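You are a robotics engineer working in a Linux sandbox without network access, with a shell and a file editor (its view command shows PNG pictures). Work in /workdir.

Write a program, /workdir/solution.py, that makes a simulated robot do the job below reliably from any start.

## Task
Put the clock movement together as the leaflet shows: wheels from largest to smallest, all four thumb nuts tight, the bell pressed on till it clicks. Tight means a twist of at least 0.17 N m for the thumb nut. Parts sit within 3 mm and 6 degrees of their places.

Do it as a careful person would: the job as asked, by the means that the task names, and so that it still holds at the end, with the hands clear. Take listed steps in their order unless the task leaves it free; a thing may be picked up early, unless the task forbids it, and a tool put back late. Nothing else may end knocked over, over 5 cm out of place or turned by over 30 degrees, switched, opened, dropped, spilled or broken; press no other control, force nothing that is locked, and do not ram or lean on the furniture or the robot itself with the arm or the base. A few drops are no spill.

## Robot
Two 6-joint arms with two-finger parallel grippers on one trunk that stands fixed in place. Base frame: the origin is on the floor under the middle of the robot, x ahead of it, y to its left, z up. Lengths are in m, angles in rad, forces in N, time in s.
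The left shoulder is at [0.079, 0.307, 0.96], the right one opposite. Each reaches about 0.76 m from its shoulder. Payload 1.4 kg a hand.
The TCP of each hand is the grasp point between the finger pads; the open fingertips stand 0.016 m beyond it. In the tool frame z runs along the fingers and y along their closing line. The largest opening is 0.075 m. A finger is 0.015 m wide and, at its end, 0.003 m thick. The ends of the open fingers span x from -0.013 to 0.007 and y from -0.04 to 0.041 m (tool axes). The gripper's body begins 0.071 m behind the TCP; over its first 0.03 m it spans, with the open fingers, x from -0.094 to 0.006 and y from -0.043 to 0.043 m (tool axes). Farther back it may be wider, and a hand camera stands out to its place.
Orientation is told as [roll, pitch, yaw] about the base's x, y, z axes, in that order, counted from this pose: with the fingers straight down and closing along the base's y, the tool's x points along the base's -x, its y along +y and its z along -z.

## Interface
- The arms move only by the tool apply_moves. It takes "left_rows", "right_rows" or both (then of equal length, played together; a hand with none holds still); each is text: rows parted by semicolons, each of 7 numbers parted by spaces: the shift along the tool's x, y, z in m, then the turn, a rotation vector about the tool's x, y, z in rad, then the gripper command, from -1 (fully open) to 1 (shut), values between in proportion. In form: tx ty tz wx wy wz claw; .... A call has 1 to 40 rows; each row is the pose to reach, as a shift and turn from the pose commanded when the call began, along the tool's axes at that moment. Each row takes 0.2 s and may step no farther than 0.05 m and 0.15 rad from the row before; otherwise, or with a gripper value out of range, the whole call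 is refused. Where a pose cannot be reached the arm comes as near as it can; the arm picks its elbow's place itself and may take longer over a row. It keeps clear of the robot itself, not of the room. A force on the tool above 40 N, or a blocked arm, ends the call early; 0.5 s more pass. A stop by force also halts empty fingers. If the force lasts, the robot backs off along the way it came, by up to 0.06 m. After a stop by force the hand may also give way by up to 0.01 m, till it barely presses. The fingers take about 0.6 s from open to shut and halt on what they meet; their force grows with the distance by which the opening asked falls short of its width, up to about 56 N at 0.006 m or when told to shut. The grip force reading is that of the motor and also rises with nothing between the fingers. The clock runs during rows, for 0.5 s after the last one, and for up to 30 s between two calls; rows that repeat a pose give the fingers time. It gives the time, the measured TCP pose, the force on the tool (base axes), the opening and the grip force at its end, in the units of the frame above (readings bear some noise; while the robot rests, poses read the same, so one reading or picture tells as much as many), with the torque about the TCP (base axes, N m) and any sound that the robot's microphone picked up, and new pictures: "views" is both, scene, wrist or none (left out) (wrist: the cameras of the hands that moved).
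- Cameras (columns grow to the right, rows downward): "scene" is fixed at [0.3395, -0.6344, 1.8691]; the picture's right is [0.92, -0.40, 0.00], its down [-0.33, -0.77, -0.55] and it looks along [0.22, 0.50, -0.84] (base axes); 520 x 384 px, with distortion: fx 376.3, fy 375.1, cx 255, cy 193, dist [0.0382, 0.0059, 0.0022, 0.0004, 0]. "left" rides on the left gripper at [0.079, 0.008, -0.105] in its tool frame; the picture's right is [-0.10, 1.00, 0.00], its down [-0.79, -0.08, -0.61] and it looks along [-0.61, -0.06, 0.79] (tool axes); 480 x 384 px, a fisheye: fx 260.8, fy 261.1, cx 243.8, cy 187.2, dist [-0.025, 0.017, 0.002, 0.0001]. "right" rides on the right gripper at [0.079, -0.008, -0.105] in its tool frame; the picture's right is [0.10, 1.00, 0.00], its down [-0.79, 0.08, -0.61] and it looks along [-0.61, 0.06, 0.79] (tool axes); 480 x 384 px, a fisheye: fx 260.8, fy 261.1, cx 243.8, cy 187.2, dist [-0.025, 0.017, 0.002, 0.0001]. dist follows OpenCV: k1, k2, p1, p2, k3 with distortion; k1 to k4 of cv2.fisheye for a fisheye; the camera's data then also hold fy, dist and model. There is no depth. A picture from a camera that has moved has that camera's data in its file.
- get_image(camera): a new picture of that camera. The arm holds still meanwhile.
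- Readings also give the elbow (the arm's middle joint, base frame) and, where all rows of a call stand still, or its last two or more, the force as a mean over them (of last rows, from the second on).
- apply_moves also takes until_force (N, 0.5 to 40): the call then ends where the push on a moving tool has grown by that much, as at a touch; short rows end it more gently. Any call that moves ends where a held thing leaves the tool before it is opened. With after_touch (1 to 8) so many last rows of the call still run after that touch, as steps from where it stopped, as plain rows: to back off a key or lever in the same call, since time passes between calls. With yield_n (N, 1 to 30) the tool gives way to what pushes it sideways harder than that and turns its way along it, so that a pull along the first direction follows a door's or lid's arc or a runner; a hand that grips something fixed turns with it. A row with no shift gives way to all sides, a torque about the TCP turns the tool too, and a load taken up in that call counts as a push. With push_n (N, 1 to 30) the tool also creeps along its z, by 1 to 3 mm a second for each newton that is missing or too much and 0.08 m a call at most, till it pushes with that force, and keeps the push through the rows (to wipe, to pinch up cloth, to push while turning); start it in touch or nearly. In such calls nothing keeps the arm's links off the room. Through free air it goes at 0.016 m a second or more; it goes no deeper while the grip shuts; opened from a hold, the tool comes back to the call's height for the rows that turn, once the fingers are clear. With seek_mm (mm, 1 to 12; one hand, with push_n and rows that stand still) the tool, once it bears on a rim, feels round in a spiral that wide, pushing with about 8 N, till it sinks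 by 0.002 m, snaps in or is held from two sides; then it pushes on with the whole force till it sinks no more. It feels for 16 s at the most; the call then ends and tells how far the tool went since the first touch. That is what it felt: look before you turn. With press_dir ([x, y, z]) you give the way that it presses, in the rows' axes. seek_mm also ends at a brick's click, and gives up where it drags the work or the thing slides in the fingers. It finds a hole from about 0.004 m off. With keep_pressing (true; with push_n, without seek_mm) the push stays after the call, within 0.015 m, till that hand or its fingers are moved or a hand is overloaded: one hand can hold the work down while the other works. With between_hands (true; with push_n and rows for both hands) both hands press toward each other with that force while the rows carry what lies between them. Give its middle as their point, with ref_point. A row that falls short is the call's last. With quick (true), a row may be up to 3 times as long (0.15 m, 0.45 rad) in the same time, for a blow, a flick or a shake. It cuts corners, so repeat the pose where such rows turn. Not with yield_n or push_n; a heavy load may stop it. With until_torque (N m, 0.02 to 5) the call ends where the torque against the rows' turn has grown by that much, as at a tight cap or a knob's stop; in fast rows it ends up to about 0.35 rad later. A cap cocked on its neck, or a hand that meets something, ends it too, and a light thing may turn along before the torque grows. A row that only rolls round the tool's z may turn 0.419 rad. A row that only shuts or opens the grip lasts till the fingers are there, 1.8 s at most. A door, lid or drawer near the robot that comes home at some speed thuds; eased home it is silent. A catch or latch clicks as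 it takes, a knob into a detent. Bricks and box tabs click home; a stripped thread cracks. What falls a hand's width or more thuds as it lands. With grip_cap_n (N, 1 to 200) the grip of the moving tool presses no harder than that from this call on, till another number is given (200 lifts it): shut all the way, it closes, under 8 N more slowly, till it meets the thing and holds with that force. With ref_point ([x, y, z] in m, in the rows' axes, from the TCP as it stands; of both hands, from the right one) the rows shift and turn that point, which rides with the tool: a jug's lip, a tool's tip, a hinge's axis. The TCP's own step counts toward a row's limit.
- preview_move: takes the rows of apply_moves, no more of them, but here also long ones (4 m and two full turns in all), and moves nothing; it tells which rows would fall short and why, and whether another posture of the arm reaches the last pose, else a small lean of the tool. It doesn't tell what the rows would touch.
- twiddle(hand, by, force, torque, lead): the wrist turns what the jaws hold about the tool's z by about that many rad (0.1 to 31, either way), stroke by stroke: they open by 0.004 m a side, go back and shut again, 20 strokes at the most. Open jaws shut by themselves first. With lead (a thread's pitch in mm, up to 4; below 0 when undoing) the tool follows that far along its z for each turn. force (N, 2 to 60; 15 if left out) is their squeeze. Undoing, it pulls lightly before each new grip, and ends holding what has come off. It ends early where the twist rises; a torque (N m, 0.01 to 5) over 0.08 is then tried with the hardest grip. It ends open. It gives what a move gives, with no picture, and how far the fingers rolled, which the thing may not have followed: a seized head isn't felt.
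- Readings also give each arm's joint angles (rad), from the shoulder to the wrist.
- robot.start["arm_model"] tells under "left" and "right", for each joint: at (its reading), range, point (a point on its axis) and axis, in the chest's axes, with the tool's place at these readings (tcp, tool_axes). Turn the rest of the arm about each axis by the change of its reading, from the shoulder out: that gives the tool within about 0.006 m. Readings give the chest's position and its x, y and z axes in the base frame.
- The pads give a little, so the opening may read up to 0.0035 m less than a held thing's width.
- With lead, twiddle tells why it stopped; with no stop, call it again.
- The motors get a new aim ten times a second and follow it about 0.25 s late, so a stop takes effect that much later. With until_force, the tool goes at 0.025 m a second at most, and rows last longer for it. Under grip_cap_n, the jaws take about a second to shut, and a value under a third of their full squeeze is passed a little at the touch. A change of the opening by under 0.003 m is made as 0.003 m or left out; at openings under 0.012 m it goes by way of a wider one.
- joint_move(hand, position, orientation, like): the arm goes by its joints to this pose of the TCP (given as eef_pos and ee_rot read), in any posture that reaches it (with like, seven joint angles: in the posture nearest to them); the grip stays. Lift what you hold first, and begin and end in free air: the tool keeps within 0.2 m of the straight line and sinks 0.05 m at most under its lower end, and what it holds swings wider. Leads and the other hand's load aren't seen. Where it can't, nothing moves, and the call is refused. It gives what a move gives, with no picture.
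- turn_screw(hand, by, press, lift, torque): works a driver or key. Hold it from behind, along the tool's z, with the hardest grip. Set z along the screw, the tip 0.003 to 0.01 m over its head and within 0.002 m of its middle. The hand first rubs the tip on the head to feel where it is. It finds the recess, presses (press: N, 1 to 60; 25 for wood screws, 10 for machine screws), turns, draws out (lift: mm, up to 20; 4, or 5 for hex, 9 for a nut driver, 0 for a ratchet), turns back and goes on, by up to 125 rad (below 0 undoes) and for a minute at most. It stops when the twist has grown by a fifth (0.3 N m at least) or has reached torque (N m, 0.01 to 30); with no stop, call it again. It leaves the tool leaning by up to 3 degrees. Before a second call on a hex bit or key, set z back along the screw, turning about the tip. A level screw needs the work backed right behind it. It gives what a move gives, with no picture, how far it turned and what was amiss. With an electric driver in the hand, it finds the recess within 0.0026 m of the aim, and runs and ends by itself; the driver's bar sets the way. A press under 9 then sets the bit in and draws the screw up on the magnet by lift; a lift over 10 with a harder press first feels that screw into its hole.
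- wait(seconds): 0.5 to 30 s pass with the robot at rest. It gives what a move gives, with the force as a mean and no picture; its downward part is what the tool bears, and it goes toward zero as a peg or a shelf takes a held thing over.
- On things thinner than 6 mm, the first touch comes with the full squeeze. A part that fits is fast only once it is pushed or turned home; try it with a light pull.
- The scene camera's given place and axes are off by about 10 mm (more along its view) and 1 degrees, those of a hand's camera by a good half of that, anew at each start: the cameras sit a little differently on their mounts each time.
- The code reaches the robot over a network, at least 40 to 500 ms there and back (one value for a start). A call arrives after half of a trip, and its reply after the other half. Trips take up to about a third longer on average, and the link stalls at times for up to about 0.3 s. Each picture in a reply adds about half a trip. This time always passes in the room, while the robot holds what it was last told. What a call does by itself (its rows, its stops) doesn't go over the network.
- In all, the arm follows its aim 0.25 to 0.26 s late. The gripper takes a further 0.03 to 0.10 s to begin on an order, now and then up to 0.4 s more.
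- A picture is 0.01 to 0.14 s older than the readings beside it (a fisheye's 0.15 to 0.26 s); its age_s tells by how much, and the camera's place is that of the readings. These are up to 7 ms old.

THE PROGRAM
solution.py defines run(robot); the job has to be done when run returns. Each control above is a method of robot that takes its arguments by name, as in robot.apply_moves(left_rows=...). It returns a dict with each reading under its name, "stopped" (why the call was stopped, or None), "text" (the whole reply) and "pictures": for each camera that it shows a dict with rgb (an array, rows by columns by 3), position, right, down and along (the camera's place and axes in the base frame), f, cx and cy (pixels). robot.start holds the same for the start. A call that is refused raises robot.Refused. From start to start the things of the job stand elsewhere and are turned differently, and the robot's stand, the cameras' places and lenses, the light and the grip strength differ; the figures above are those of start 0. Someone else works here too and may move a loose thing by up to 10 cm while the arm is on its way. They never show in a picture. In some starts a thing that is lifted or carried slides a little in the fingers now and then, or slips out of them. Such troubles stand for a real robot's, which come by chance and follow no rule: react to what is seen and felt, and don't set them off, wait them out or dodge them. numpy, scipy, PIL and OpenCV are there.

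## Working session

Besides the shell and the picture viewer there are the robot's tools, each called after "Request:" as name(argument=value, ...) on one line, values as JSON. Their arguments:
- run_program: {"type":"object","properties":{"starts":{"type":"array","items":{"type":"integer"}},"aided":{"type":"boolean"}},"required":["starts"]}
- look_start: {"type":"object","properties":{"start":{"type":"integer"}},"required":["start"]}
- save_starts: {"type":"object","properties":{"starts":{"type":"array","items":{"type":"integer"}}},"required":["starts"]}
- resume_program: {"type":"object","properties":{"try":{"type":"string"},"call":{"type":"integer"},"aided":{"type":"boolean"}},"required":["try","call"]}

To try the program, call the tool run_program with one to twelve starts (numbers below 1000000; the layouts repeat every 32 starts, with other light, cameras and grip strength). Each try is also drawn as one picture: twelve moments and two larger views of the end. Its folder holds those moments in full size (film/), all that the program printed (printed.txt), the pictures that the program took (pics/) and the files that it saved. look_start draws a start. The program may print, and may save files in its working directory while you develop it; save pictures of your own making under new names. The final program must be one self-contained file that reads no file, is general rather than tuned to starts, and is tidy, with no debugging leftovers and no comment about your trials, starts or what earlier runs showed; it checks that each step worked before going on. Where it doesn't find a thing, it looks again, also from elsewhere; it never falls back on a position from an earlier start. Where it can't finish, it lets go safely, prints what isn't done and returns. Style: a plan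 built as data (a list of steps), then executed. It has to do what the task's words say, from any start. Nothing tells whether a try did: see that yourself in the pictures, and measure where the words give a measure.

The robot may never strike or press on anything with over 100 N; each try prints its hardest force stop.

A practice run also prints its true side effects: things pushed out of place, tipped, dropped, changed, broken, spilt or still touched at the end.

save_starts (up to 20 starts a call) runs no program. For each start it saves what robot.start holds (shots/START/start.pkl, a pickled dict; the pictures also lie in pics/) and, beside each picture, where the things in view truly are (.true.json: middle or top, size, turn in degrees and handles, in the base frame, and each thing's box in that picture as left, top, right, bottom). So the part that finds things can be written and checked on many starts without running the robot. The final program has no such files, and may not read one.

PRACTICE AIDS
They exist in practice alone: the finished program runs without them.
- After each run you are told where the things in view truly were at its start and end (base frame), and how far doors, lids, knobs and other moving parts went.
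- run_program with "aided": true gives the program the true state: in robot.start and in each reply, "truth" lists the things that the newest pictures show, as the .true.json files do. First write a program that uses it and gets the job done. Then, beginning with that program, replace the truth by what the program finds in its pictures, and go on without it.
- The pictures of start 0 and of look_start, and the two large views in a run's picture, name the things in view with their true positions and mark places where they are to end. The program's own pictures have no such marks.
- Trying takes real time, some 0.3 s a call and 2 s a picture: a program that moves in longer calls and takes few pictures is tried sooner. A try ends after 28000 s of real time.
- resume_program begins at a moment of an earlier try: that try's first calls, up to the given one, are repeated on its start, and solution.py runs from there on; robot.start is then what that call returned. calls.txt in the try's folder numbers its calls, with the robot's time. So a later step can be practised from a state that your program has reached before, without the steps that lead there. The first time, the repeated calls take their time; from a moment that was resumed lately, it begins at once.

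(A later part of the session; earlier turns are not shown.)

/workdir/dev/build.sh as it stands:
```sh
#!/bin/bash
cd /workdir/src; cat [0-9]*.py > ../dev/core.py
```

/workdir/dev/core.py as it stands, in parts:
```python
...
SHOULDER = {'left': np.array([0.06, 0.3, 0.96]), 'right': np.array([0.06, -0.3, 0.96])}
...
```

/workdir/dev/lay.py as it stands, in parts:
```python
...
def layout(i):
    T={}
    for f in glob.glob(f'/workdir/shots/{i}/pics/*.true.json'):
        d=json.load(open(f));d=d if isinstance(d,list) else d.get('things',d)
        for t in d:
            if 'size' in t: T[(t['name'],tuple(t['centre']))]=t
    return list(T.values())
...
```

```bash
cd /workdir/dev; cat x5.py x6.py x7.py s13.py s17.py lay.py viz.py; cat s19.py | head -40
```

```text
def run(robot):
    x=X(robot);A=x.R
    try:
        F=x.get('clock front plate')[0]
        x.calibrate(A,[x.plate])
        N=min(x.get('thumb nut'),key=lambda t:np.linalg.norm(t.place-SHOULDER['right']))
        at=min(STUDS,key=lambda a:np.linalg.norm(carried(x.plate.pose,np.array([*a,76])*MM)-SHOULDER['right']))
        seat=lambda:x.plate.pose@pose(np.array([*at,76])*MM);tilt=10*DEG;h=.009;W=.0252
        b=x.best(A,N.place+UP*h,(0,.04),tilt,W+.02,[N]);say(b)
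        x.pick(A,N,h,W,tilt,b[1]);h0=A.heading_to(seat()[:3,3]);R=70*DEG
        x.thread(A,N,seat,.011,h0+R,lower=False)
        x.report(A,A.pose,'touch');say(x.truth('thumb nut',N.place))
        def rep(w):
            x.report(A,A.pose,w);say('   est',(N.place-seat()[:3,3])/MM,'truth',x.truth('thumb nut',N.place),x.truth('clock back plate'),[l for l in A.reply['text'].split('\n') if 'sound' in l or 'hear' in l])
        z=(N.place-seat()[:3,3])[2]-.003;keep=N.local.value.copy()
        def arc(a,b,z0,z1):
            n=int(abs(b-a)/.11)+1;out=[]
            for k in range(1,n+1):
                N.local.value=keep;out.append(x.holding(A,N,seat()[:3,3]+UP*(z0+(z1-z0)*k/n),h0+a+(b-a)*k/n))
            return A.through(out)
        for i in range(8):
            A.send(arc(R,0,z,z-.0003),True,until_torque=.25);rep('half')
            A.send(arc(0,-R,z-.0003,z-.0006),True,until_torque=.25);rep('turn');z-=.0006
            A.set_opening(W+.008);A.send([A.aim]*3,True);rep('open')
            A.send(arc(-R,R,z+.003,z+.003));A.settle([A.aim],False);A.claw=1;A.send([A.aim]*4,True);rep('shut')
        A.set_opening(W+.008);A.send([A.aim]*3);A.send(A.line(shifted(A.pose,UP*.04),.008),True);rep('up')
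    finally: x.save()
def run(robot):
    x=X(robot,False);A=x.R
    try:
        F=x.get('clock front plate')[0];W=.0252;tilt=10*DEG
        N=[t for t in x.get('thumb nut') if t.bearer][0];A.set_opening(W+.01)
        A.send(A.line(A.raised(A.pose,.93)))
        x.calibrate(A,[x.plate])
        h0=A.heading_to(N.place);R=70*DEG
        def rep(w):
            x.report(A,A.pose,w);say('   truth',x.truth('thumb nut',N.place),x.truth('clock back plate'))
        G=lambda a,up=0:pinching(N.place+UP*(.009+up),h0+a,tilt)
        arc=lambda a,b,up=0:A.through([G(a+(b-a)*k/n,up) for n in [int(abs(b-a)/.11)+1] for k in range(1,n+1)])
        x.settle(A,G(R,.03),.93);x.look(A,[N],spread(1,2,.1,.01));x.settle(A,G(R,.0));x.look(A,[N])
        for i in range(14):
            A.settle(A.line(G(R)),False);A.claw=1;A.send([A.aim]*3)
            ok=A.send(arc(R,-R),True,until_torque=.15);rep('turn')
            if not ok:
                say(A.reply['text'])
                a=wrapped(yaw_of(A.pose@DOWN4)-h0);say('stopped at',a/DEG)
                if a>-.6 : break
            A.set_opening(W+.008);A.send([A.aim]*3);A.send(arc(-R,R,.002));N.local.value[2,3]-=.00038
        A.set_opening(W+.008);A.send([A.aim]*3,True);rep('open');A.send(arc(a,R,.002));A.settle(A.line(G(R)),True);x.look(A,[N]);A.settle(A.line(G(R)),False);A.claw=1;A.send([A.aim]*3,True);rep('shut')
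        a=R
        for i in range(22):
            A.send(arc(a,a-.04)*2,i%2==1);a-=.04;rep('step %d %.1f'%(i,yaw_of(A.pose@DOWN4)/DEG))
            if 'crack' in A.reply['text']: say(A.reply['text']);break
            if abs((A.aim-A.joints)[5])>.16: break
        A.set_opening(W+.008);A.send([A.aim]*4,True);rep('open');A.send(A.line(A.raised(A.pose,.93),.008),True);rep('up')
        Bl=x.get('copper bell')[0];seat=lambda:x.plate.pose@pose(np.array([0,0,73+23-10])*MM)
        c=x.choose(A,Bl,.023,seat()[:3,3],.024,.014);say('bell',c);x.pick(A,Bl,.023,.014,c[1],c[2])
        x.thread(A,Bl,seat,.020,c[3],lower=False)
        for i in range(25):
            A.send(A.line(shifted(A.pose_at(A.aim-A.sag),-UP*.003),.004)*2,i%2==0);x.report(A,x.holding(A,Bl,seat()[:3,3],c[3]),'press');say('   ',x.truth('copper bell'))
            if 'click' in A.reply['text'] or A.reply['stopped']: say(A.reply['text']);break
        A.send([A.aim]*2,True);say('   ',x.truth('copper bell'))
        A.send(A.sweep(A.aim,A.joints+A.sag));A.set_opening(.024);A.send([A.aim]*4);A.send(A.line(A.raised(A.pose,.95),.008),True);say('   ',x.truth('copper bell'))
    finally: x.save()
DOWN4=pose(axes=DOWN)
DOWN4=pose(axes=DOWN)
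def nuts(robot):
    x=X(robot);A=x.R
    try:
        F=x.get('clock front plate')[0];W=.0252;tilt=8*DEG
        N=[t for t in x.get('thumb nut') if t.bearer][0];A.set_opening(W+.01)
        x.calibrate(A,[x.plate])
        Bl=x.get('copper bell')[0];seat=lambda:x.plate.pose@pose(np.array([0,0,73+23-10])*MM)
        c=x.choose(A,Bl,.025,seat()[:3,3],.024,.014);say('bell',c);x.pick(A,Bl,.025,.014,c[1],c[2])
        x.thread(A,Bl,seat,.010,c[3],lower=False)
        for i in range(25):
            A.send(A.line(shifted(A.pose_at(A.aim-A.sag),-UP*.004),.004)*2,i%2==0);x.report(A,x.holding(A,Bl,seat()[:3,3],c[3]),'press');say('   ',x.truth('copper bell'))
            if 'click' in A.reply['text'] or A.reply['stopped'] or A.force[2]>30: say(A.reply['text']);break
        A.send([A.aim]*2,True);say('   ',x.truth('copper bell'))
        A.send(A.sweep(A.aim,A.joints+A.sag));A.set_opening(.04);A.send([A.aim]*4);A.held=None;Bl.put(x.plate,pose(np.array([0,0,86])*MM),spread(1,3,1,.01));A.send(A.line(A.raised(A.pose,.95),.008),True);say('   ',x.truth('copper bell'));A.sync()
        h0=A.heading_to(N.place)-.5;R=40*DEG
        def rep(w):
            x.report(A,A.pose,w);say('   truth',x.truth('thumb nut',N.place),x.truth('clock back plate')[0][:2])
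            if 'crack' in A.reply['text']: say(A.reply['text'])
        G=lambda a,up=0:pinching(N.place+UP*(.009+up),h0+a,tilt)
        arc=lambda a,b,up=0:A.through([G(a+(b-a)*k/n,up) for n in [int(abs(b-a)/.08)+1] for k in range(1,n+1)])
        A.set_opening(W+.01);x.settle(A,G(R,.03),.93);x.look(A,[N],spread(1,2,.1,.01));x.settle(A,G(R,.0));x.look(A,[N]);x.settle(A,G(R,.0));x.look(A,[N])
        for i in range(7):
            A.settle(A.line(G(R)),False);A.claw=1;A.send([A.aim]*3)
            for a,b in ((R,0),(0,-R)):
                ok=A.send(arc(a,b),True,until_torque=.6);rep('turn')
                if not ok: break
            A.set_opening(W+.008);A.send([A.aim]*3)
            if not ok: break
            A.send(arc(-R,R,.002))
        A.send(A.line(A.raised(A.pose,.93),.008));A.sync();tilt=0;h0=A.heading_to(N.place)
        x.settle(A,G(0,.03),.93);x.look(A,[N]);x.settle(A,G(0));x.look(A,[N]);x.settle(A,G(0))
        for tq in (.25,.5):
            o=x.r.twiddle(hand='right',by=6,torque=tq,lead=1);say(o['text']);x.r.get_image(camera='right');rep('twiddle')
        A.read(o);A.aim=A.joints;A.send(A.line(A.raised(A.pose,.93),.008))
    finally: x.save()
def drag(robot):
    x=X(robot)
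    try:
        P=x.plate;mode='pin' if P.place[1]>.025 else 'stud'
        A=x.R if abs(yaw_of(P.pose))>2.95 else x.L
        x.calibrate(A,[P])
        at=PINS[1] if mode=='pin' else min(STUDS,key=lambda a:np.linalg.norm(carried(P.pose,np.array([*a,50])*MM)-SHOULDER[A.side]))
        z=50 if mode=='pin' else 48
        spot=lambda:carried(P.pose,np.array([*at,z])*MM);t=x.tilt(A,[spot(),spot()+UP*.05]);say(mode,A.side,t/DEG);hd=A.heading_to(spot());A.set_opening(.022)
        for up in (.045,.02,0,0):
            x.settle(A,pinching(spot()+UP*up,hd,t),.93 if up>.04 else None);x.look(A,[P])
        A.claw=1;A.send([A.aim]*4,True);x.report(A,A.pose,'grip');T=A.pose;goal=T;way=unit((np.array([.43,0,0])-P.place)*[1,1,0])
        for i in range(14):
            goal=shifted(goal,way*.008)
            A.sag=A.sag+.6*(A.aim-A.joints-A.sag)*(i>0)
            A.send(A.through([goal],.004)+[A.aim_at(goal)],i%2==1);x.report(A,goal,'drag');say('   ',x.truth('clock back plate'))
        A.sag=A.sag*0;A.send(A.sweep(A.aim,A.joints));A.set_opening(.022);A.send([A.aim]*4,True);x.report(A,goal,'open');say('   ',x.truth('clock back plate'))
        A.send(A.line(A.raised(A.pose,.93),.008),True);say('   ',x.truth('clock back plate'))
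    finally: x.save()
def run(robot): (nuts if robot.start['time']>10 else drag)(robot)
import pickle,sys,time,glob
from core import *
from lay import layout
np.set_printoptions(precision=1,suppress=True,linewidth=200)
NM={'back plate':'clock back plate','front plate':'clock front plate','bell':'copper bell','pillar':'blued pillar','board':'green baize board'}
def replay(run,upto=99):
    L=pickle.load(open(f'../runs/{run}/log.pkl','rb'));W=Finder();st=L[0][2];limbs={h:Limb(W.belief,h,st) for h in SHOULDER};looks=[];ok=''
    for n,k,o in L[1:upto]:
        if n=='get_image' and len(ok)<2: ok+=str(limbs[k['camera']].fit_mount(o['pictures'][k['camera']]))[0]
        elif n=='apply_moves' and o.get('pictures'):
            A=limbs[list(o['pictures'])[0]];A.read(o);looks.append(Look(A,W.things))
    return W,looks,ok
def truth(k):
    T=layout(k%32);P=[t for t in T if t['name']=='blued pillar'];c=np.mean([p['centre'] for p in P],0);tp=upright(c[0],c[1],BENCH,P[0]['yaw']*DEG)@pose((.001,.0376,0))
    return [t for t in T if t['name']!='green baize board']+[dict(name='green baize board',centre=tp[:3,3],yaw=P[0]['yaw'],foot_top_z=[BENCH])]
def err(th,T):
    C=[t for t in T if t['name']==NM.get(th.name,th.name)]
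    if not th.known: return 'MISSING'
    if not C: return '?%.2f,%.2f'%tuple(th.place[:2])
    t=min(C,key=lambda t:np.linalg.norm(th.place[:2]-t['centre'][:2]));d=np.linalg.norm(th.place[:2]-t['centre'][:2])/MM
    return ('%.0f'%d if d<25 else 'WRONG%.2f,%.2f'%tuple(th.place[:2]))+('' if th.shape.round else '/%.0f°/z%.0f'%(wrapped(yaw_of(th.pose)/DEG-t['yaw'],360 if th.name=='back plate' else 180),(th.place[2]-t['foot_top_z'][0])/MM))
ev=Finder.evidence;EV={}
def evidence(s,th,looks,most=3):
    e=ev(s,th,looks,most);EV.setdefault(th,[]).append((e,th.place.copy()));return e
Finder.evidence=evidence
if __name__=='__main__':
  for run in sys.argv[1:]:
    t0=time.time();k=int(run.split('start')[1]);W,looks,s=replay(run,22);T=truth(k);EV.clear()
    W.find_chest(looks[:2]);Bench.find_unknown(W,looks[:14])
    for th in [W.chest,W.tray,W.front,W.plate,W.rest,W.bell]+W.nuts:
        E=EV.get(th,[(0,th.place)]);same=[e for e,p in E if np.linalg.norm(p-th.place)<.02];other=[e for e,p in E if min([np.linalg.norm(p[:2]-t['centre'][:2]) for t in T if t['name']==NM.get(th.name,th.name)]+[np.linalg.norm(p-th.place)])>.03]
        s+=' %s %s [%.0f|%.0f]'%(th.name[:5].replace('thumb','n'),err(th,T) if th is not W.chest else '%.3f'%th.place[0],100*max(same+[-1]),100*max(other+[-1]))
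    print(k,s,'pegs',' '.join(err(t,T) for t in W.wheels+W.pillars),'t%.0f'%(time.time()-t0),flush=True)
import pickle,sys
from core import *
from viz import draw
from mont import mont
np.set_printoptions(precision=2,suppress=True,linewidth=200)
def closed(t1=MIRROR,t2=MIRROR):
    E=(oblong(72.3,51.5,31,BRASS)+oblong(72.4,51.3,76,t1,drop=3)+[e for x in (-32.3,32.3) for e in oblong(24.7,28.2,76,t2,(x,0),True,3)]
      +[e for at in STUDS for e in rod(3.05,78,85,GREY,at,1.5)+ring(2.6,87.7,GREY,at,.7,facing=-1)+rod(5.7,41,45,BLUE,at)+rod(6.6,50,54,BLUE,at)+ring(7.8,31.5,BLUE,at,facing=1)]
      +ball(2.5,105.5,GREY))
    S=([Solid(82,0,24,depth=60),Solid(71.8,0,30.7,depth=51)]+[Solid(5.2,31,73,at) for at in STUDS]+[Solid(2.2,0,87,at) for at in STUDS]
      +[Solid(s.radius,s.low+73,s.high+73,s.at,s.depth) for s in FRONT_PLATE.solids]+[Solid(s.radius,s.low+31,s.high+31,at) for w,at in zip(WHEELS,PINS) for s in w.solids])
    return Shape(E,S,False)
def views():
  for run in ('013_start24','014_start24','015_start24'):
    L=pickle.load(open(f'../runs/{run}/log.pkl','rb'));st=L[0][2]
    if 'right' not in st['pictures']: st['pictures']['right']=[o for n,k,o in L if n=='get_image' and 'right' in o['pictures']][0]['pictures']['right']
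    yield run,L,st
if __name__=='__main__':
  for t1,t2 in ((MIRROR,MIRROR),(MIRROR,ANY),(ANY,ANY),(BRASS,BRASS)):
    sh=closed(t1,t2);ims=[];G=np.zeros((3,len(sh.edges)))
    for run,L,st in views():
        W=Finder();A=Limb(W.belief,'right',st);ok=A.fit_mount(st['pictures']['right']);T=[t for n,k,o in L for t in o.get('truth',[]) if t['name']=='clock back plate'][0]
        W.plate.shape=sh;W.plate.put(None,upright(*T['centre'][:2],BENCH,T['yaw']*DEG),spread(1,.3,.1,.5));S=[]
        for i,(n,k,o) in enumerate(L):
            if n=='apply_moves' and 'right' in o.get('pictures',{}) and len(S)<12:
                A.read(o);lk=Look(A,W.things)
                if lk.shown(W.plate)<.3 or lk.distance(W.plate)>.33: continue
                lk.see(W.plate,spread(6,3,1.5,3));f=lk.fits[W.plate];S.append(f.score);d=f.detail;g=np.eye(len(sh.edges))[sh.group].T;G+=[g@d['weight'],g@(d['weight']*d['agrees']),g@(d['weight']*d['agrees']*d['way'])]
                if len(S) in (2,8) and run!='014_start24': ims.append(draw(lk.picture,[f],3,(230,190)))
        print(t1,t2,run[:3],ok,np.array(S),A.offsets.value/DEG)
    print('   agree',(G[1]/(G[0]+1e-9))[[0,1,2,3,4,5,6,7,8,-1]],'bias',(G[2]/(G[1]+1e-9))[[0,1,2,3,4,5,6,7,8,-1]])
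    if (t1,t2)==(MIRROR,ANY): mont(ims,'../tmp/m.png',2,1)
import pickle,json,glob
from core import *
def layout(i):
    T={}
    for f in glob.glob(f'/workdir/shots/{i}/pics/*.true.json'):
        d=json.load(open(f));d=d if isinstance(d,list) else d.get('things',d)
        for t in d:
            if 'size' in t: T[(t['name'],tuple(t['centre']))]=t
    return list(T.values())
if __name__=='__main__':
    W=270;M=np.full((4*300,8*W,3),255,np.uint8)
    for i in range(32):
        im=M[i//8*300:i//8*300+300,i%8*W:i%8*W+W];P=lambda x,y:(int((x-.22)*1000*.27*1.0+60),int((.52-y)*1000*.27))
        P=lambda x,y:(int((x-.1)*280+20),int((.5-y)*280))
        for s in SHOULDER.values():
            for r,c in ((.52,(200,230,200)),(.605,(200,200,240))): cv2.circle(im,P(*s[:2]),int(r*280),c,1)
        for t in layout(i):
            c=np.array(t['centre'][:2]);h=np.array(t['size'][:2])/2;R=spin(UP*t['yaw']*DEG)[:2,:2];col={'clock back plate':(0,100,200),'clock front plate':(0,190,220),'plate rest':(150,150,150),'thumb nut':(0,0,0),'copper bell':(0,0,255),'blued pillar':(255,0,0)}.get(t['name'],(0,150,0))
            cv2.polylines(im,[np.array([P(*(c+R@(h*k))) for k in ([1,1],[1,-1],[-1,-1],[-1,1])])],True,col,1)
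        cv2.putText(im,str(i),(3,14),0,.5,(0,0,0),1);cv2.rectangle(im,(0,0),(W-1,299),(0,0,0),1)
    cv2.imwrite('../tmp/m.png',M)
import cv2,numpy as np
from mont import mont
def draw(pic,fits,z=3,box=None,gamma=.75):
    a=pic.rgb[...,::-1];a=(255*(a/max(150,np.percentile(a,99.5))).clip(0,1)**gamma).astype(np.uint8)
    im=cv2.resize(a,None,fx=z,fy=z,interpolation=cv2.INTER_CUBIC);U=[]
    for f in fits:
        d=f.detail
        for uv,w,g in zip(d['pixels'],d['weight'],d['agrees']):
            if w>0:
                p=((uv+.5)*z-.5)*8;cv2.circle(im,(int(p[0]),int(p[1])),7 if z<3 else 9,(0,255,0) if g>.4 else (255,0,255),-1,cv2.LINE_AA,3);U.append(uv)
    if box is None: return im
    if len(box)==2:
        c=((np.min(U,0)+np.max(U,0))/2).astype(int) if U else np.array([240,100]);x=int(np.clip(c[0]-box[0]//2,0,480-box[0]));y=int(np.clip(c[1]-box[1]//2,0,384-box[1]));box=(x,y,x+box[0],y+box[1])
    return im[int(box[1]*z):int(box[3]*z),int(box[0]*z):int(box[2]*z)]
import pickle,sys,cv2,numpy as np
from core import *
from mont import mont
ims=[]
for run,i,c in (('017_start3',8,(80,185)),('017_start10',8,(55,160)),('017_start26',9,(220,190)),('013_start24',8,(190,70)),('015_start24',29,(190,70))):
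    o=pickle.load(open(f'../runs/{run}/log.pkl','rb'))[i][2];d=[v for kk,v in o['pictures'].items() if kk!='scene'][0];P=Picture(d)
    x0=max(0,c[0]-65);y0=c[1]-45;sl=np.s_[y0:y0+90,x0:x0+130];a=P.rgb[sl]
    ims.append((255*(a/np.percentile(a,99.5)).clip(0,1)**.8)[...,::-1].astype(np.uint8))
    S=cv2.GaussianBlur(P.rgb,(0,0),.6);lev=np.median(P.rgb[10:160].mean(2));off=.2*lev+3
    G=lambda v,s:cv2.GaussianBlur(v.astype(np.float32),(0,0),s)
    for v in ((S[...,1]-S[...,2])/(G(S[...,0],4)+off)*3,(S[...,1]-S[...,2])/(G(S[...,0]-S[...,2],.6)+off)*2,(S[...,1]-S[...,2])/(G(S.mean(2),1.3)+off)*2):
        v=v[sl];ims.append(cv2.cvtColor(((v-np.median(v))*200+128).clip(0,255).astype(np.uint8),cv2.COLOR_GRAY2BGR))
mont(ims,'../tmp/m.png',4,2.4)
```

View /workdir/start0/pics/000_scene.png

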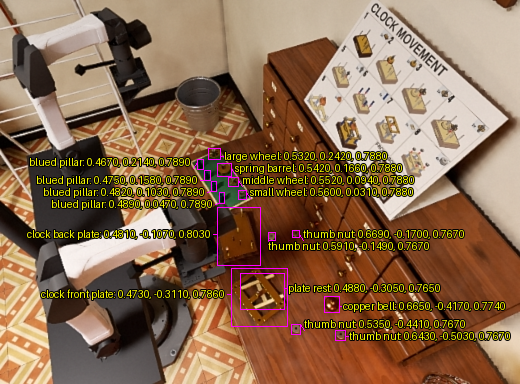

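```bash
cd /workdir/dev; ./build.sh; python lay.py; python - <<'E'
from lay import *
for i in range(32):
    T=layout(i);P=[t for t in T if t['name']=='clock back plate'][0];F=[t for t in T if t['name']=='clock front plate'][0]
    d=lambda t:[np.hypot(t['centre'][0]-s[0],t['centre'][1]-s[1]) for s in SHOULDER.values()]
    m=lambda n:' '.join('%.0f%s'%(100*min(d(t)),'LR'[int(np.argmin(d(t)))]) for t in T if t['name'] in n)
    print(i,'P %.2f %.2f %4.0f L%.0f R%.0f'%(*P['centre'][:2],P['yaw'],*(100*np.array(d(P)))),'F',m(['clock front plate']),'%4.0f'%F['yaw'],'N',m(['thumb nut']),'B',m(['copper bell']),'W',m(['spring barrel','large wheel','middle wheel','small wheel']),'Pi',m(['blued pillar']))
E
```

```text
0 P 0.48 -0.11  -97 L59 R46 F 41R  -77 N 62R 50R 62R 55R B 62R W 50L 48L 53L 57L Pi 42L 44L 47L 50L
1 P 0.38 0.03  -91 L42 R45 F 35R  -97 N 44R 42R 28R 42R B 52R W 40L 40L 41L 42L Pi 33L 33L 34L 35L
2 P 0.60 -0.28   72 L80 R54 F 35R  104 N 53R 59R 46R 35R B 42R W 47L 46L 50L 53L Pi 39L 41L 43L 46L
3 P 0.52 0.10  -92 L50 R61 F 64R  -88 N 57R 45R 50R 36R B 47R W 51L 53L 50L 49L Pi 46L 44L 43L 43L
4 P 0.51 -0.12   76 L62 R49 F 32R -118 N 45R 31R 35R 49R B 40R W 46L 44L 49L 52L Pi 38L 40L 42L 45L
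5 P 0.53 -0.09  -87 L61 R52 F 32R  -86 N 31R 49R 34R 35R B 40R W 47L 44L 50L 54L Pi 38L 41L 44L 47L
6 P 0.37 0.02  -97 L42 R44 F 43R   50 N 55R 28R 51R 37R B 44R W 41L 39L 44L 48L Pi 33L 35L 37L 41L
7 P 0.54 -0.12  -16 L64 R51 F 37R -104 N 47R 43R 56R 54R B 44R W 49L 45L 53L 57L Pi 40L 43L 47L 51L
8 P 0.47 0.03 -149 L49 R52 F 40R  -94 N 60R 40R 49R 55R B 53R W 49L 49L 49L 51L Pi 42L 42L 42L 43L
9 P 0.59 0.08   21 L58 R66 F 43R  -99 N 55R 60R 64R 67R B 42R W 46L 46L 47L 49L Pi 39L 39L 40L 42L
10 P 0.57 0.01 -171 L59 R60 F 61R -133 N 66R 53R 45R 46R B 51R W 51L 51L 51L 52L Pi 44L 44L 44L 45L
11 P 0.49 -0.04   -2 L55 R50 F 39R -109 N 31R 51R 53R 29R B 38R W 44L 46L 44L 44L Pi 39L 38L 37L 37L
12 P 0.41 0.09   90 L40 R52 F 44R -180 N 37R 54L 25R 37R B 29R W 38L 42L 35L 33L Pi 35L 32L 29L 27L
13 P 0.42 -0.02  -94 L48 R46 F 54R    9 N 50R 37R 36R 57R B 41R W 50L 51L 51L 52L Pi 44L 44L 44L 45L
14 P 0.48 -0.07  -90 L56 R47 F 42R -102 N 39R 40R 55R 59R B 46R W 53L 54L 54L 55L Pi 47L 46L 47L 48L
15 P 0.49 0.07  148 L49 R56 F 54R   84 N 42R 34R 36R 59R B 43R W 44L 45L 44L 45L Pi 38L 37L 37L 37L
16 P 0.48 -0.12   18 L59 R46 F 39R  -79 N 56R 49R 54R 42R B 48R W 45L 44L 48L 51L Pi 37L 39L 41L 43L
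17 P 0.50 -0.08 -179 L59 R49 F 35R  -89 N 50R 38R 51R 59R B 53R W 50L 53L 49L 49L Pi 46L 44L 42L 42L
18 P 0.53 0.03 -133 L54 R57 F 38R  103 N 55R 35R 49R 42R B 43R W 40L 41L 40L 41L Pi 34L 33L 33L 34L
19 P 0.42 -0.10  -85 L54 R41 F 48R   74 N 29R 40R 29R 32R B 52R W 49L 49L 50L 52L Pi 42L 42L 43L 44L
20 P 0.64 -0.00 -167 L66 R65 F 46R  -96 N 49R 43R 61R 59R B 65R W 49L 50L 50L 51L Pi 43L 42L 43L 43L
21 P 0.46 0.09   -2 L45 R56 F 54R -103 N 50R 33R 39R 41R B 32R W 51L 50L 52L 54L Pi 43L 44L 45L 47L
22 P 0.47 0.07  -85 L47 R56 F 63L  -86 N 48R 55R 53R 40R B 46R W 46L 48L 45L 46L Pi 40L 39L 39L 39L
23 P 0.39 -0.01  -98 L45 R44 F 46R   99 N 38R 27R 31R 47R B 54R W 39L 38L 40L 43L Pi 31L 32L 33L 36L
24 P 0.45 -0.01  134 L50 R48 F 34R  -90 N 49R 47R 43R 35R B 36R W 33L 34L 35L 37L Pi 27L 27L 27L 29L
25 P 0.43 0.11    7 L42 R56 F 35R  -91 N 54R 50L 45R 53R B 43R W 34L 36L 34L 35L Pi 29L 27L 27L 28L
26 P 0.36 -0.07  -92 L48 R38 F 51R  -60 N 51R 33R 46R 37R B 45R W 45L 43L 48L 52L Pi 37L 39L 42L 45L
27 P 0.61 -0.06  -93 L66 R60 F 37R   75 N 48R 44R 51R 53R B 54R W 48L 45L 51L 52R Pi 39L 41L 44L 48L
28 P 0.62 0.01  173 L63 R64 F 46R   -4 N 37R 36R 61R 51R B 58R W 50L 52L 49L 50L Pi 45L 43L 43L 43L
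29 P 0.61 0.11  -87 L59 R69 F 40R  -88 N 34R 44R 38R 33R B 50R W 42L 42L 45L 47L Pi 35L 36L 38L 40L
30 P 0.61 0.04   73 L61 R64 F 42R  -14 N 57R 39R 57R 48R B 42R W 39L 39L 40L 41L Pi 32L 32L 32L 34L
31 P 0.43 -0.06   13 L51 R44 F 34R   85 N 29R 55R 37R 51R B 47R W 39L 40L 41L 43L Pi 33L 33L 34L 36L
```

View /workdir/tmp/m.png

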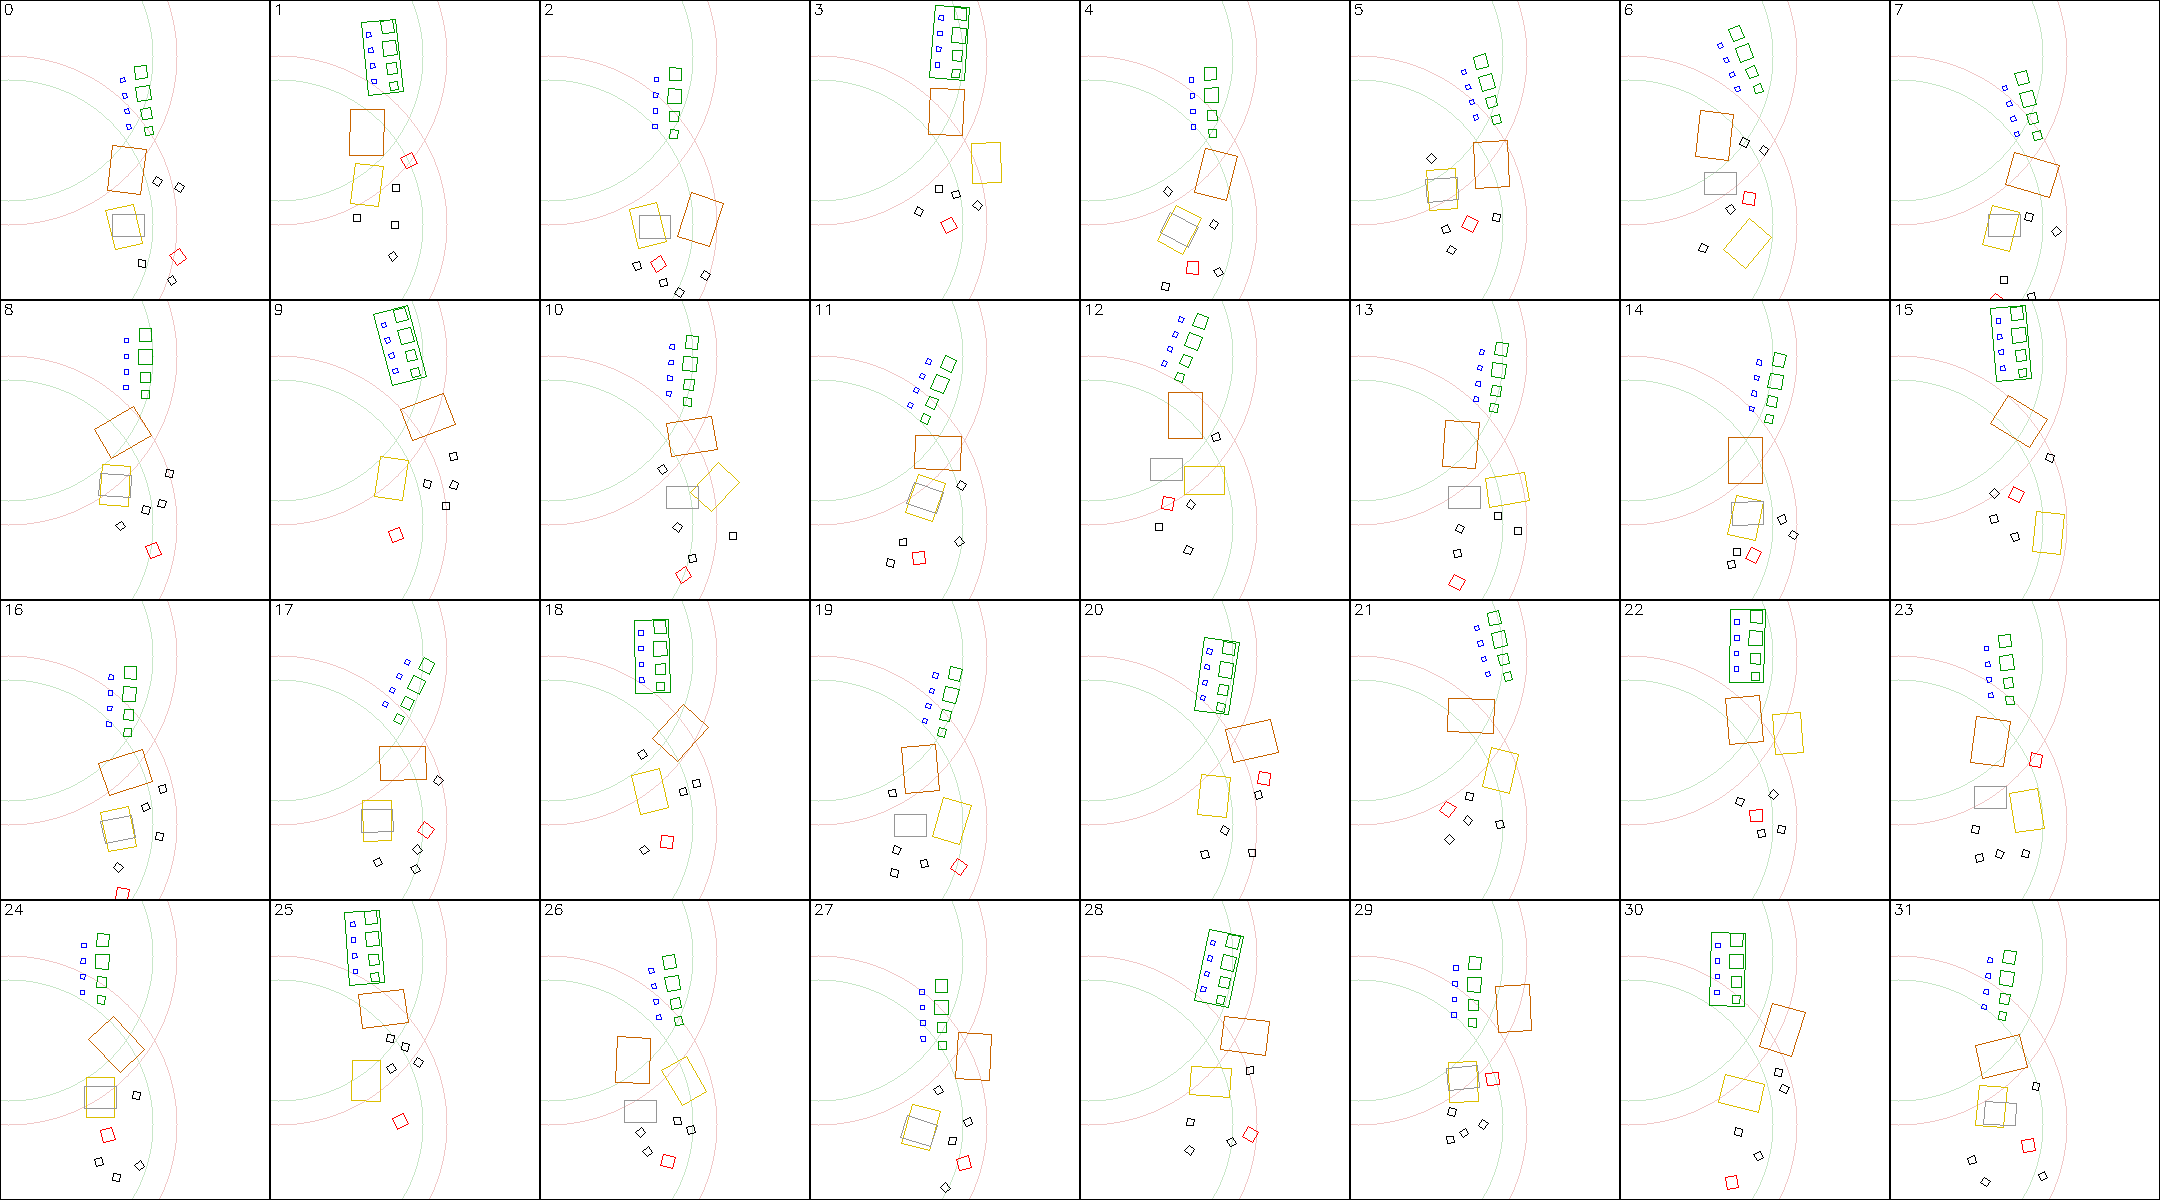

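```bash
cd /workdir/runs; ls -d 01[2-7]*; grep -A14 '^TRY' 013_start24/log.txt | cut -c1-210 | head -24; grep -B9 '^TRY' 013_start24/log.txt | cut -c1-150; echo; grep -A1 -E '^turn' 015_start24/log.txt | cut -c1-230 | tail -14
```

```text
012_start24
013_start24
014_start24
015_start24
016_start20
016_start28
016_start30
017_start0
017_start10
017_start12
017_start15
017_start19
017_start2
017_start20
017_start26
017_start29
017_start3
017_start6
017_start7
TRY thumb  0 (0, 0) aimed [-0.46 -0.81] end [ 0.02 -1.52  2.89] OUT dF 3.4 [(2, [0.846, 0.862])]
touch 31 err [0. 0. 0.] lag [-0. 26.  2. -5. -1. -0.] F [-0.1, -1.0, 2.8] M [0.01, 0.03, 0.0] open 0.0232 55.6  
[([0.376, 0.003, 0.854], -123.0, 2, [0.846, 0.862])]
half 32 err [0. 0. 0.] lag [ 0.  1.  7. -0. -3.  9.] F [0.8, 2.1, 2.7] M [-0.04, 0.01, 0.03] open 0.0232 55.3  
   est [ 2.89  1.91 14.3 ] truth [([0.379, 0.002, 0.854], 167.0, 4, [0.846, 0.863])] [([0.446, -0.015, 0.803], 134.0, 0, [0.76, 0.847])] []
turn 33 err [0. 0. 0.] lag [ 3.  4. -5.  2.  5.  6.] F [-2.4, -2.3, -0.7] M [-0.01, 0.03, 0.06] open 0.0232 55.3  
   est [-0.09  0.22 12.05] truth [([0.376, -0.001, 0.853], 97.0, 3, [0.845, 0.86])] [([0.446, -0.015, 0.803], 134.0, 0, [0.76, 0.847])] []
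open 34 err [0. 0. 0.] lag [ 4.  4. -5.  3.  5.  6.] F [-1.2, 0.3, -0.9] M [0.0, -0.02, 0.0] open 0.0333 0.0  
   est [ 0.22  0.03 12.25] truth [([0.375, 0.0, 0.849], 97.0, 0, [0.842, 0.856])] [([0.446, -0.015, 0.803], 134.0, 0, [0.76, 0.847])] []
shut 37 err [0. 0. 0.] lag [-1. -4. -2. -1. -2. -0.] F [-0.5, -0.3, -1.0] M [-0.07, -0.02, 0.01] open 0.0222 54.6  
   est [-0.47  0.38 12.74] truth [([0.375, 0.0, 0.849], 93.0, 0, [0.842, 0.856])] [([0.446, -0.015, 0.803], 135.0, 0, [0.76, 0.847])] []
half 38 err [0. 0. 0.] lag [-0. -7. 13. -9. -1. 15.] F [-0.4, -0.3, -0.3] M [-0.19, -0.08, 0.06] open 0.0221 55.1  
   est [ 1.92  1.31 12.11] truth [([0.375, 0.0, 0.849], 23.0, 0, [0.841, 0.856])] [([0.446, -0.015, 0.803], 135.0, 0, [0.76, 0.847])] []
turn 39 err [0. 0. 0.] lag [  0.  12. -16.  17. -14.  13.] F [1.0, -0.2, 0.7] M [-0.41, 0.18, 0.11] open 0.0221 54.8  
   est [ 2.51 -1.06 12.23] truth [([0.375, 0.0, 0.848], -48.0, 0, [0.841, 0.855])] [([0.446, -0.015, 0.803], 135.0, 0, [0.76, 0.847])] []
  held 0.71 0.71 foot [-0.1  -0.11 -0.18] turn 0.9917954437146493
  look 26 cpf:0.50 cpb:0.69 tnn:0.71 sww:0.68 mw :0.69 lww:0.44 sb :0.70 bpp:0.67 play [ 0.28 -0.09  0.34]
  seen [ 0.93 -0.11  0.  ]
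  nod [-0.66 -1.65  2.77] dq [-2. 18. -4.  4. -1. -1.] lag2 16 dF 1.1
  nod [-0.79 -1.7   2.67] dq [-2. 18. -4.  4. -1. -1.] lag2 22 dF 3.4
  nod [-0.83 -1.67  2.56] dq [-2. 20. -8.  8.  0.  1.] lag2 25 dF 2.7
  nod [-0.3  -1.45  2.46] dq [-0. 20. -8.  7. -0.  0.] lag2 31 dF 3.4
  held 0.75 0.76 foot [-0.14  0.18 -0.09] turn 0.011811379380107482
  look 31 cpf:0.51 cpb:0.68 tnn:0.75 sww:0.62 mw :0.68 sb :0.71 lww:0.45 bpp:0.70 play [-0.07 -0.08  0.05]
TRY thumb  0 (0, 0) aimed [-0.46 -0.81] end [ 0.02 -1.52  2.89] OUT dF 3.4 [(2, [0.846, 0.862])]

turn 61 err [0. 0. 0.] lag [ -4. -10.  10.  15.  -6.  63.] F [2.4, 0.4, 0.0] M [0.06, -0.03, 0.48] open 0.0221 54.6  
   truth [([0.375, 0.0, 0.843], 42.0, 0, [0.836, 0.85])] ([0.446, -0.015, 0.803], 135.0)
turn 62 err [0. 0. 0.] lag [0. 0. 0. 0. 0. 0.] F [-0.7, -0.3, -0.1] M [0.0, -0.04, 0.01] open 0.0 42.1 stopped in row 8 (right hand): the held thing left the tool; the commanded pose is now the 
   truth [([0.375, 0.0, 0.843], 41.0, 0, [0.836, 0.85])] ([0.445, -0.015, 0.803], 134.0)
```

```bash
cd /workdir/runs; for d in 015_start*; do [ $d != 015_start24 ] && { echo $d; grep -A1 -E '^(drag|grip|open)' $d/log.txt | sed -e 's/lag.*\] F/F/' | paste - - | cut -c1-190 | awk 'NR%3==1'; }; done; grep -A1 -E '^step' 014_start24/log.txt | sed -e 's/err[^]]*\]//' | paste - - | cut -c1-250 | awk 'NR%2==1'
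```

```text
step 0 112.5 62  lag [ -3.   5.   7. -13.  14.  40.] F [1.3, -0.3, 0.9] M [-0.1, 0.06, 0.12] open 0.0221 55.4  	   truth [([0.375, 0.0, 0.843], 90.0, 0, [0.836, 0.85])] [([0.446, -0.015, 0.803], 135.0, 0, [0.76, 0.847])]
step 2 108.5 64  lag [ -4.   5.   7. -12.  11.  48.] F [0.7, -0.3, 1.5] M [-0.2, 0.37, 0.18] open 0.0221 55.7  	   truth [([0.375, 0.0, 0.843], 85.0, 0, [0.836, 0.85])] [([0.446, -0.015, 0.803], 135.0, 0, [0.76, 0.847])]
step 4 104.0 66  lag [ -5.   3.  10. -14.  10.  50.] F [1.2, 0.4, 1.3] M [-0.18, 0.31, 0.17] open 0.0221 55.8  	   truth [([0.375, 0.0, 0.843], 81.0, 0, [0.836, 0.85])] [([0.446, -0.015, 0.803], 135.0, 0, [0.76, 0.847])]
step 6 99.7 68  lag [ -4.   4.   8. -12.   9.  55.] F [0.9, -0.4, 0.7] M [-0.23, 0.35, 0.22] open 0.0221 55.5  	   truth [([0.375, 0.0, 0.843], 77.0, 0, [0.836, 0.85])] [([0.446, -0.015, 0.803], 135.0, 0, [0.76, 0.847])]
step 8 95.3 70  lag [-4.  5.  6. -9. 12. 58.] F [2.3, 0.7, 0.5] M [-0.33, 0.54, 0.31] open 0.0221 54.6  	   truth [([0.375, 0.0, 0.843], 73.0, 0, [0.836, 0.85])] [([0.446, -0.015, 0.803], 135.0, 0, [0.76, 0.847])]
step 10 90.1 72  lag [ -3.   3.   9. -10.  10.  50.] F [1.8, 0.9, 0.7] M [-0.26, 0.43, 0.2] open 0.0221 55.3  	   truth [([0.375, 0.0, 0.843], 68.0, 0, [0.836, 0.85])] [([0.446, -0.015, 0.803], 135.0, 0, [0.76, 0.847])]
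step 12 85.6 74  lag [-3.  4.  9. -7.  9. 49.] F [1.8, -0.3, 0.4] M [-0.07, 0.45, 0.22] open 0.0221 54.7  	   truth [([0.375, 0.0, 0.843], 63.0, 0, [0.836, 0.85])] [([0.446, -0.015, 0.803], 135.0, 0, [0.76, 0.847])]
step 14 81.2 76  lag [-4.  3. 11. -8. 10. 54.] F [2.0, 1.2, -0.3] M [-0.13, 0.45, 0.21] open 0.0221 54.7  	   truth [([0.375, 0.0, 0.843], 59.0, 0, [0.836, 0.85])] [([0.446, -0.015, 0.803], 135.0, 0, [0.76, 0.847])]
step 16 76.7 78  lag [-2.  3. 11. -7. 13. 56.] F [1.1, -0.1, 0.1] M [-0.11, 0.35, 0.2] open 0.0221 54.9  	   truth [([0.375, 0.0, 0.843], 54.0, 0, [0.836, 0.85])] [([0.446, -0.015, 0.803], 135.0, 0, [0.76, 0.847])]
step 18 71.7 80  lag [-2.  1. 13. -8. 11. 49.] F [0.5, -0.1, 0.9] M [-0.14, 0.35, 0.21] open 0.0221 55.1  	   truth [([0.375, 0.0, 0.843], 49.0, 0, [0.836, 0.85])] [([0.446, -0.015, 0.803], 135.0, 0, [0.76, 0.847])]
step 20 67.4 82  lag [-1.  1. 14. -8. 13. 54.] F [1.2, -0.1, 1.9] M [-0.02, 0.25, 0.21] open 0.0221 54.7  	   truth [([0.375, 0.0, 0.843], 45.0, 0, [0.836, 0.85])] [([0.446, -0.015, 0.803], 135.0, 0, [0.76, 0.847])]
```

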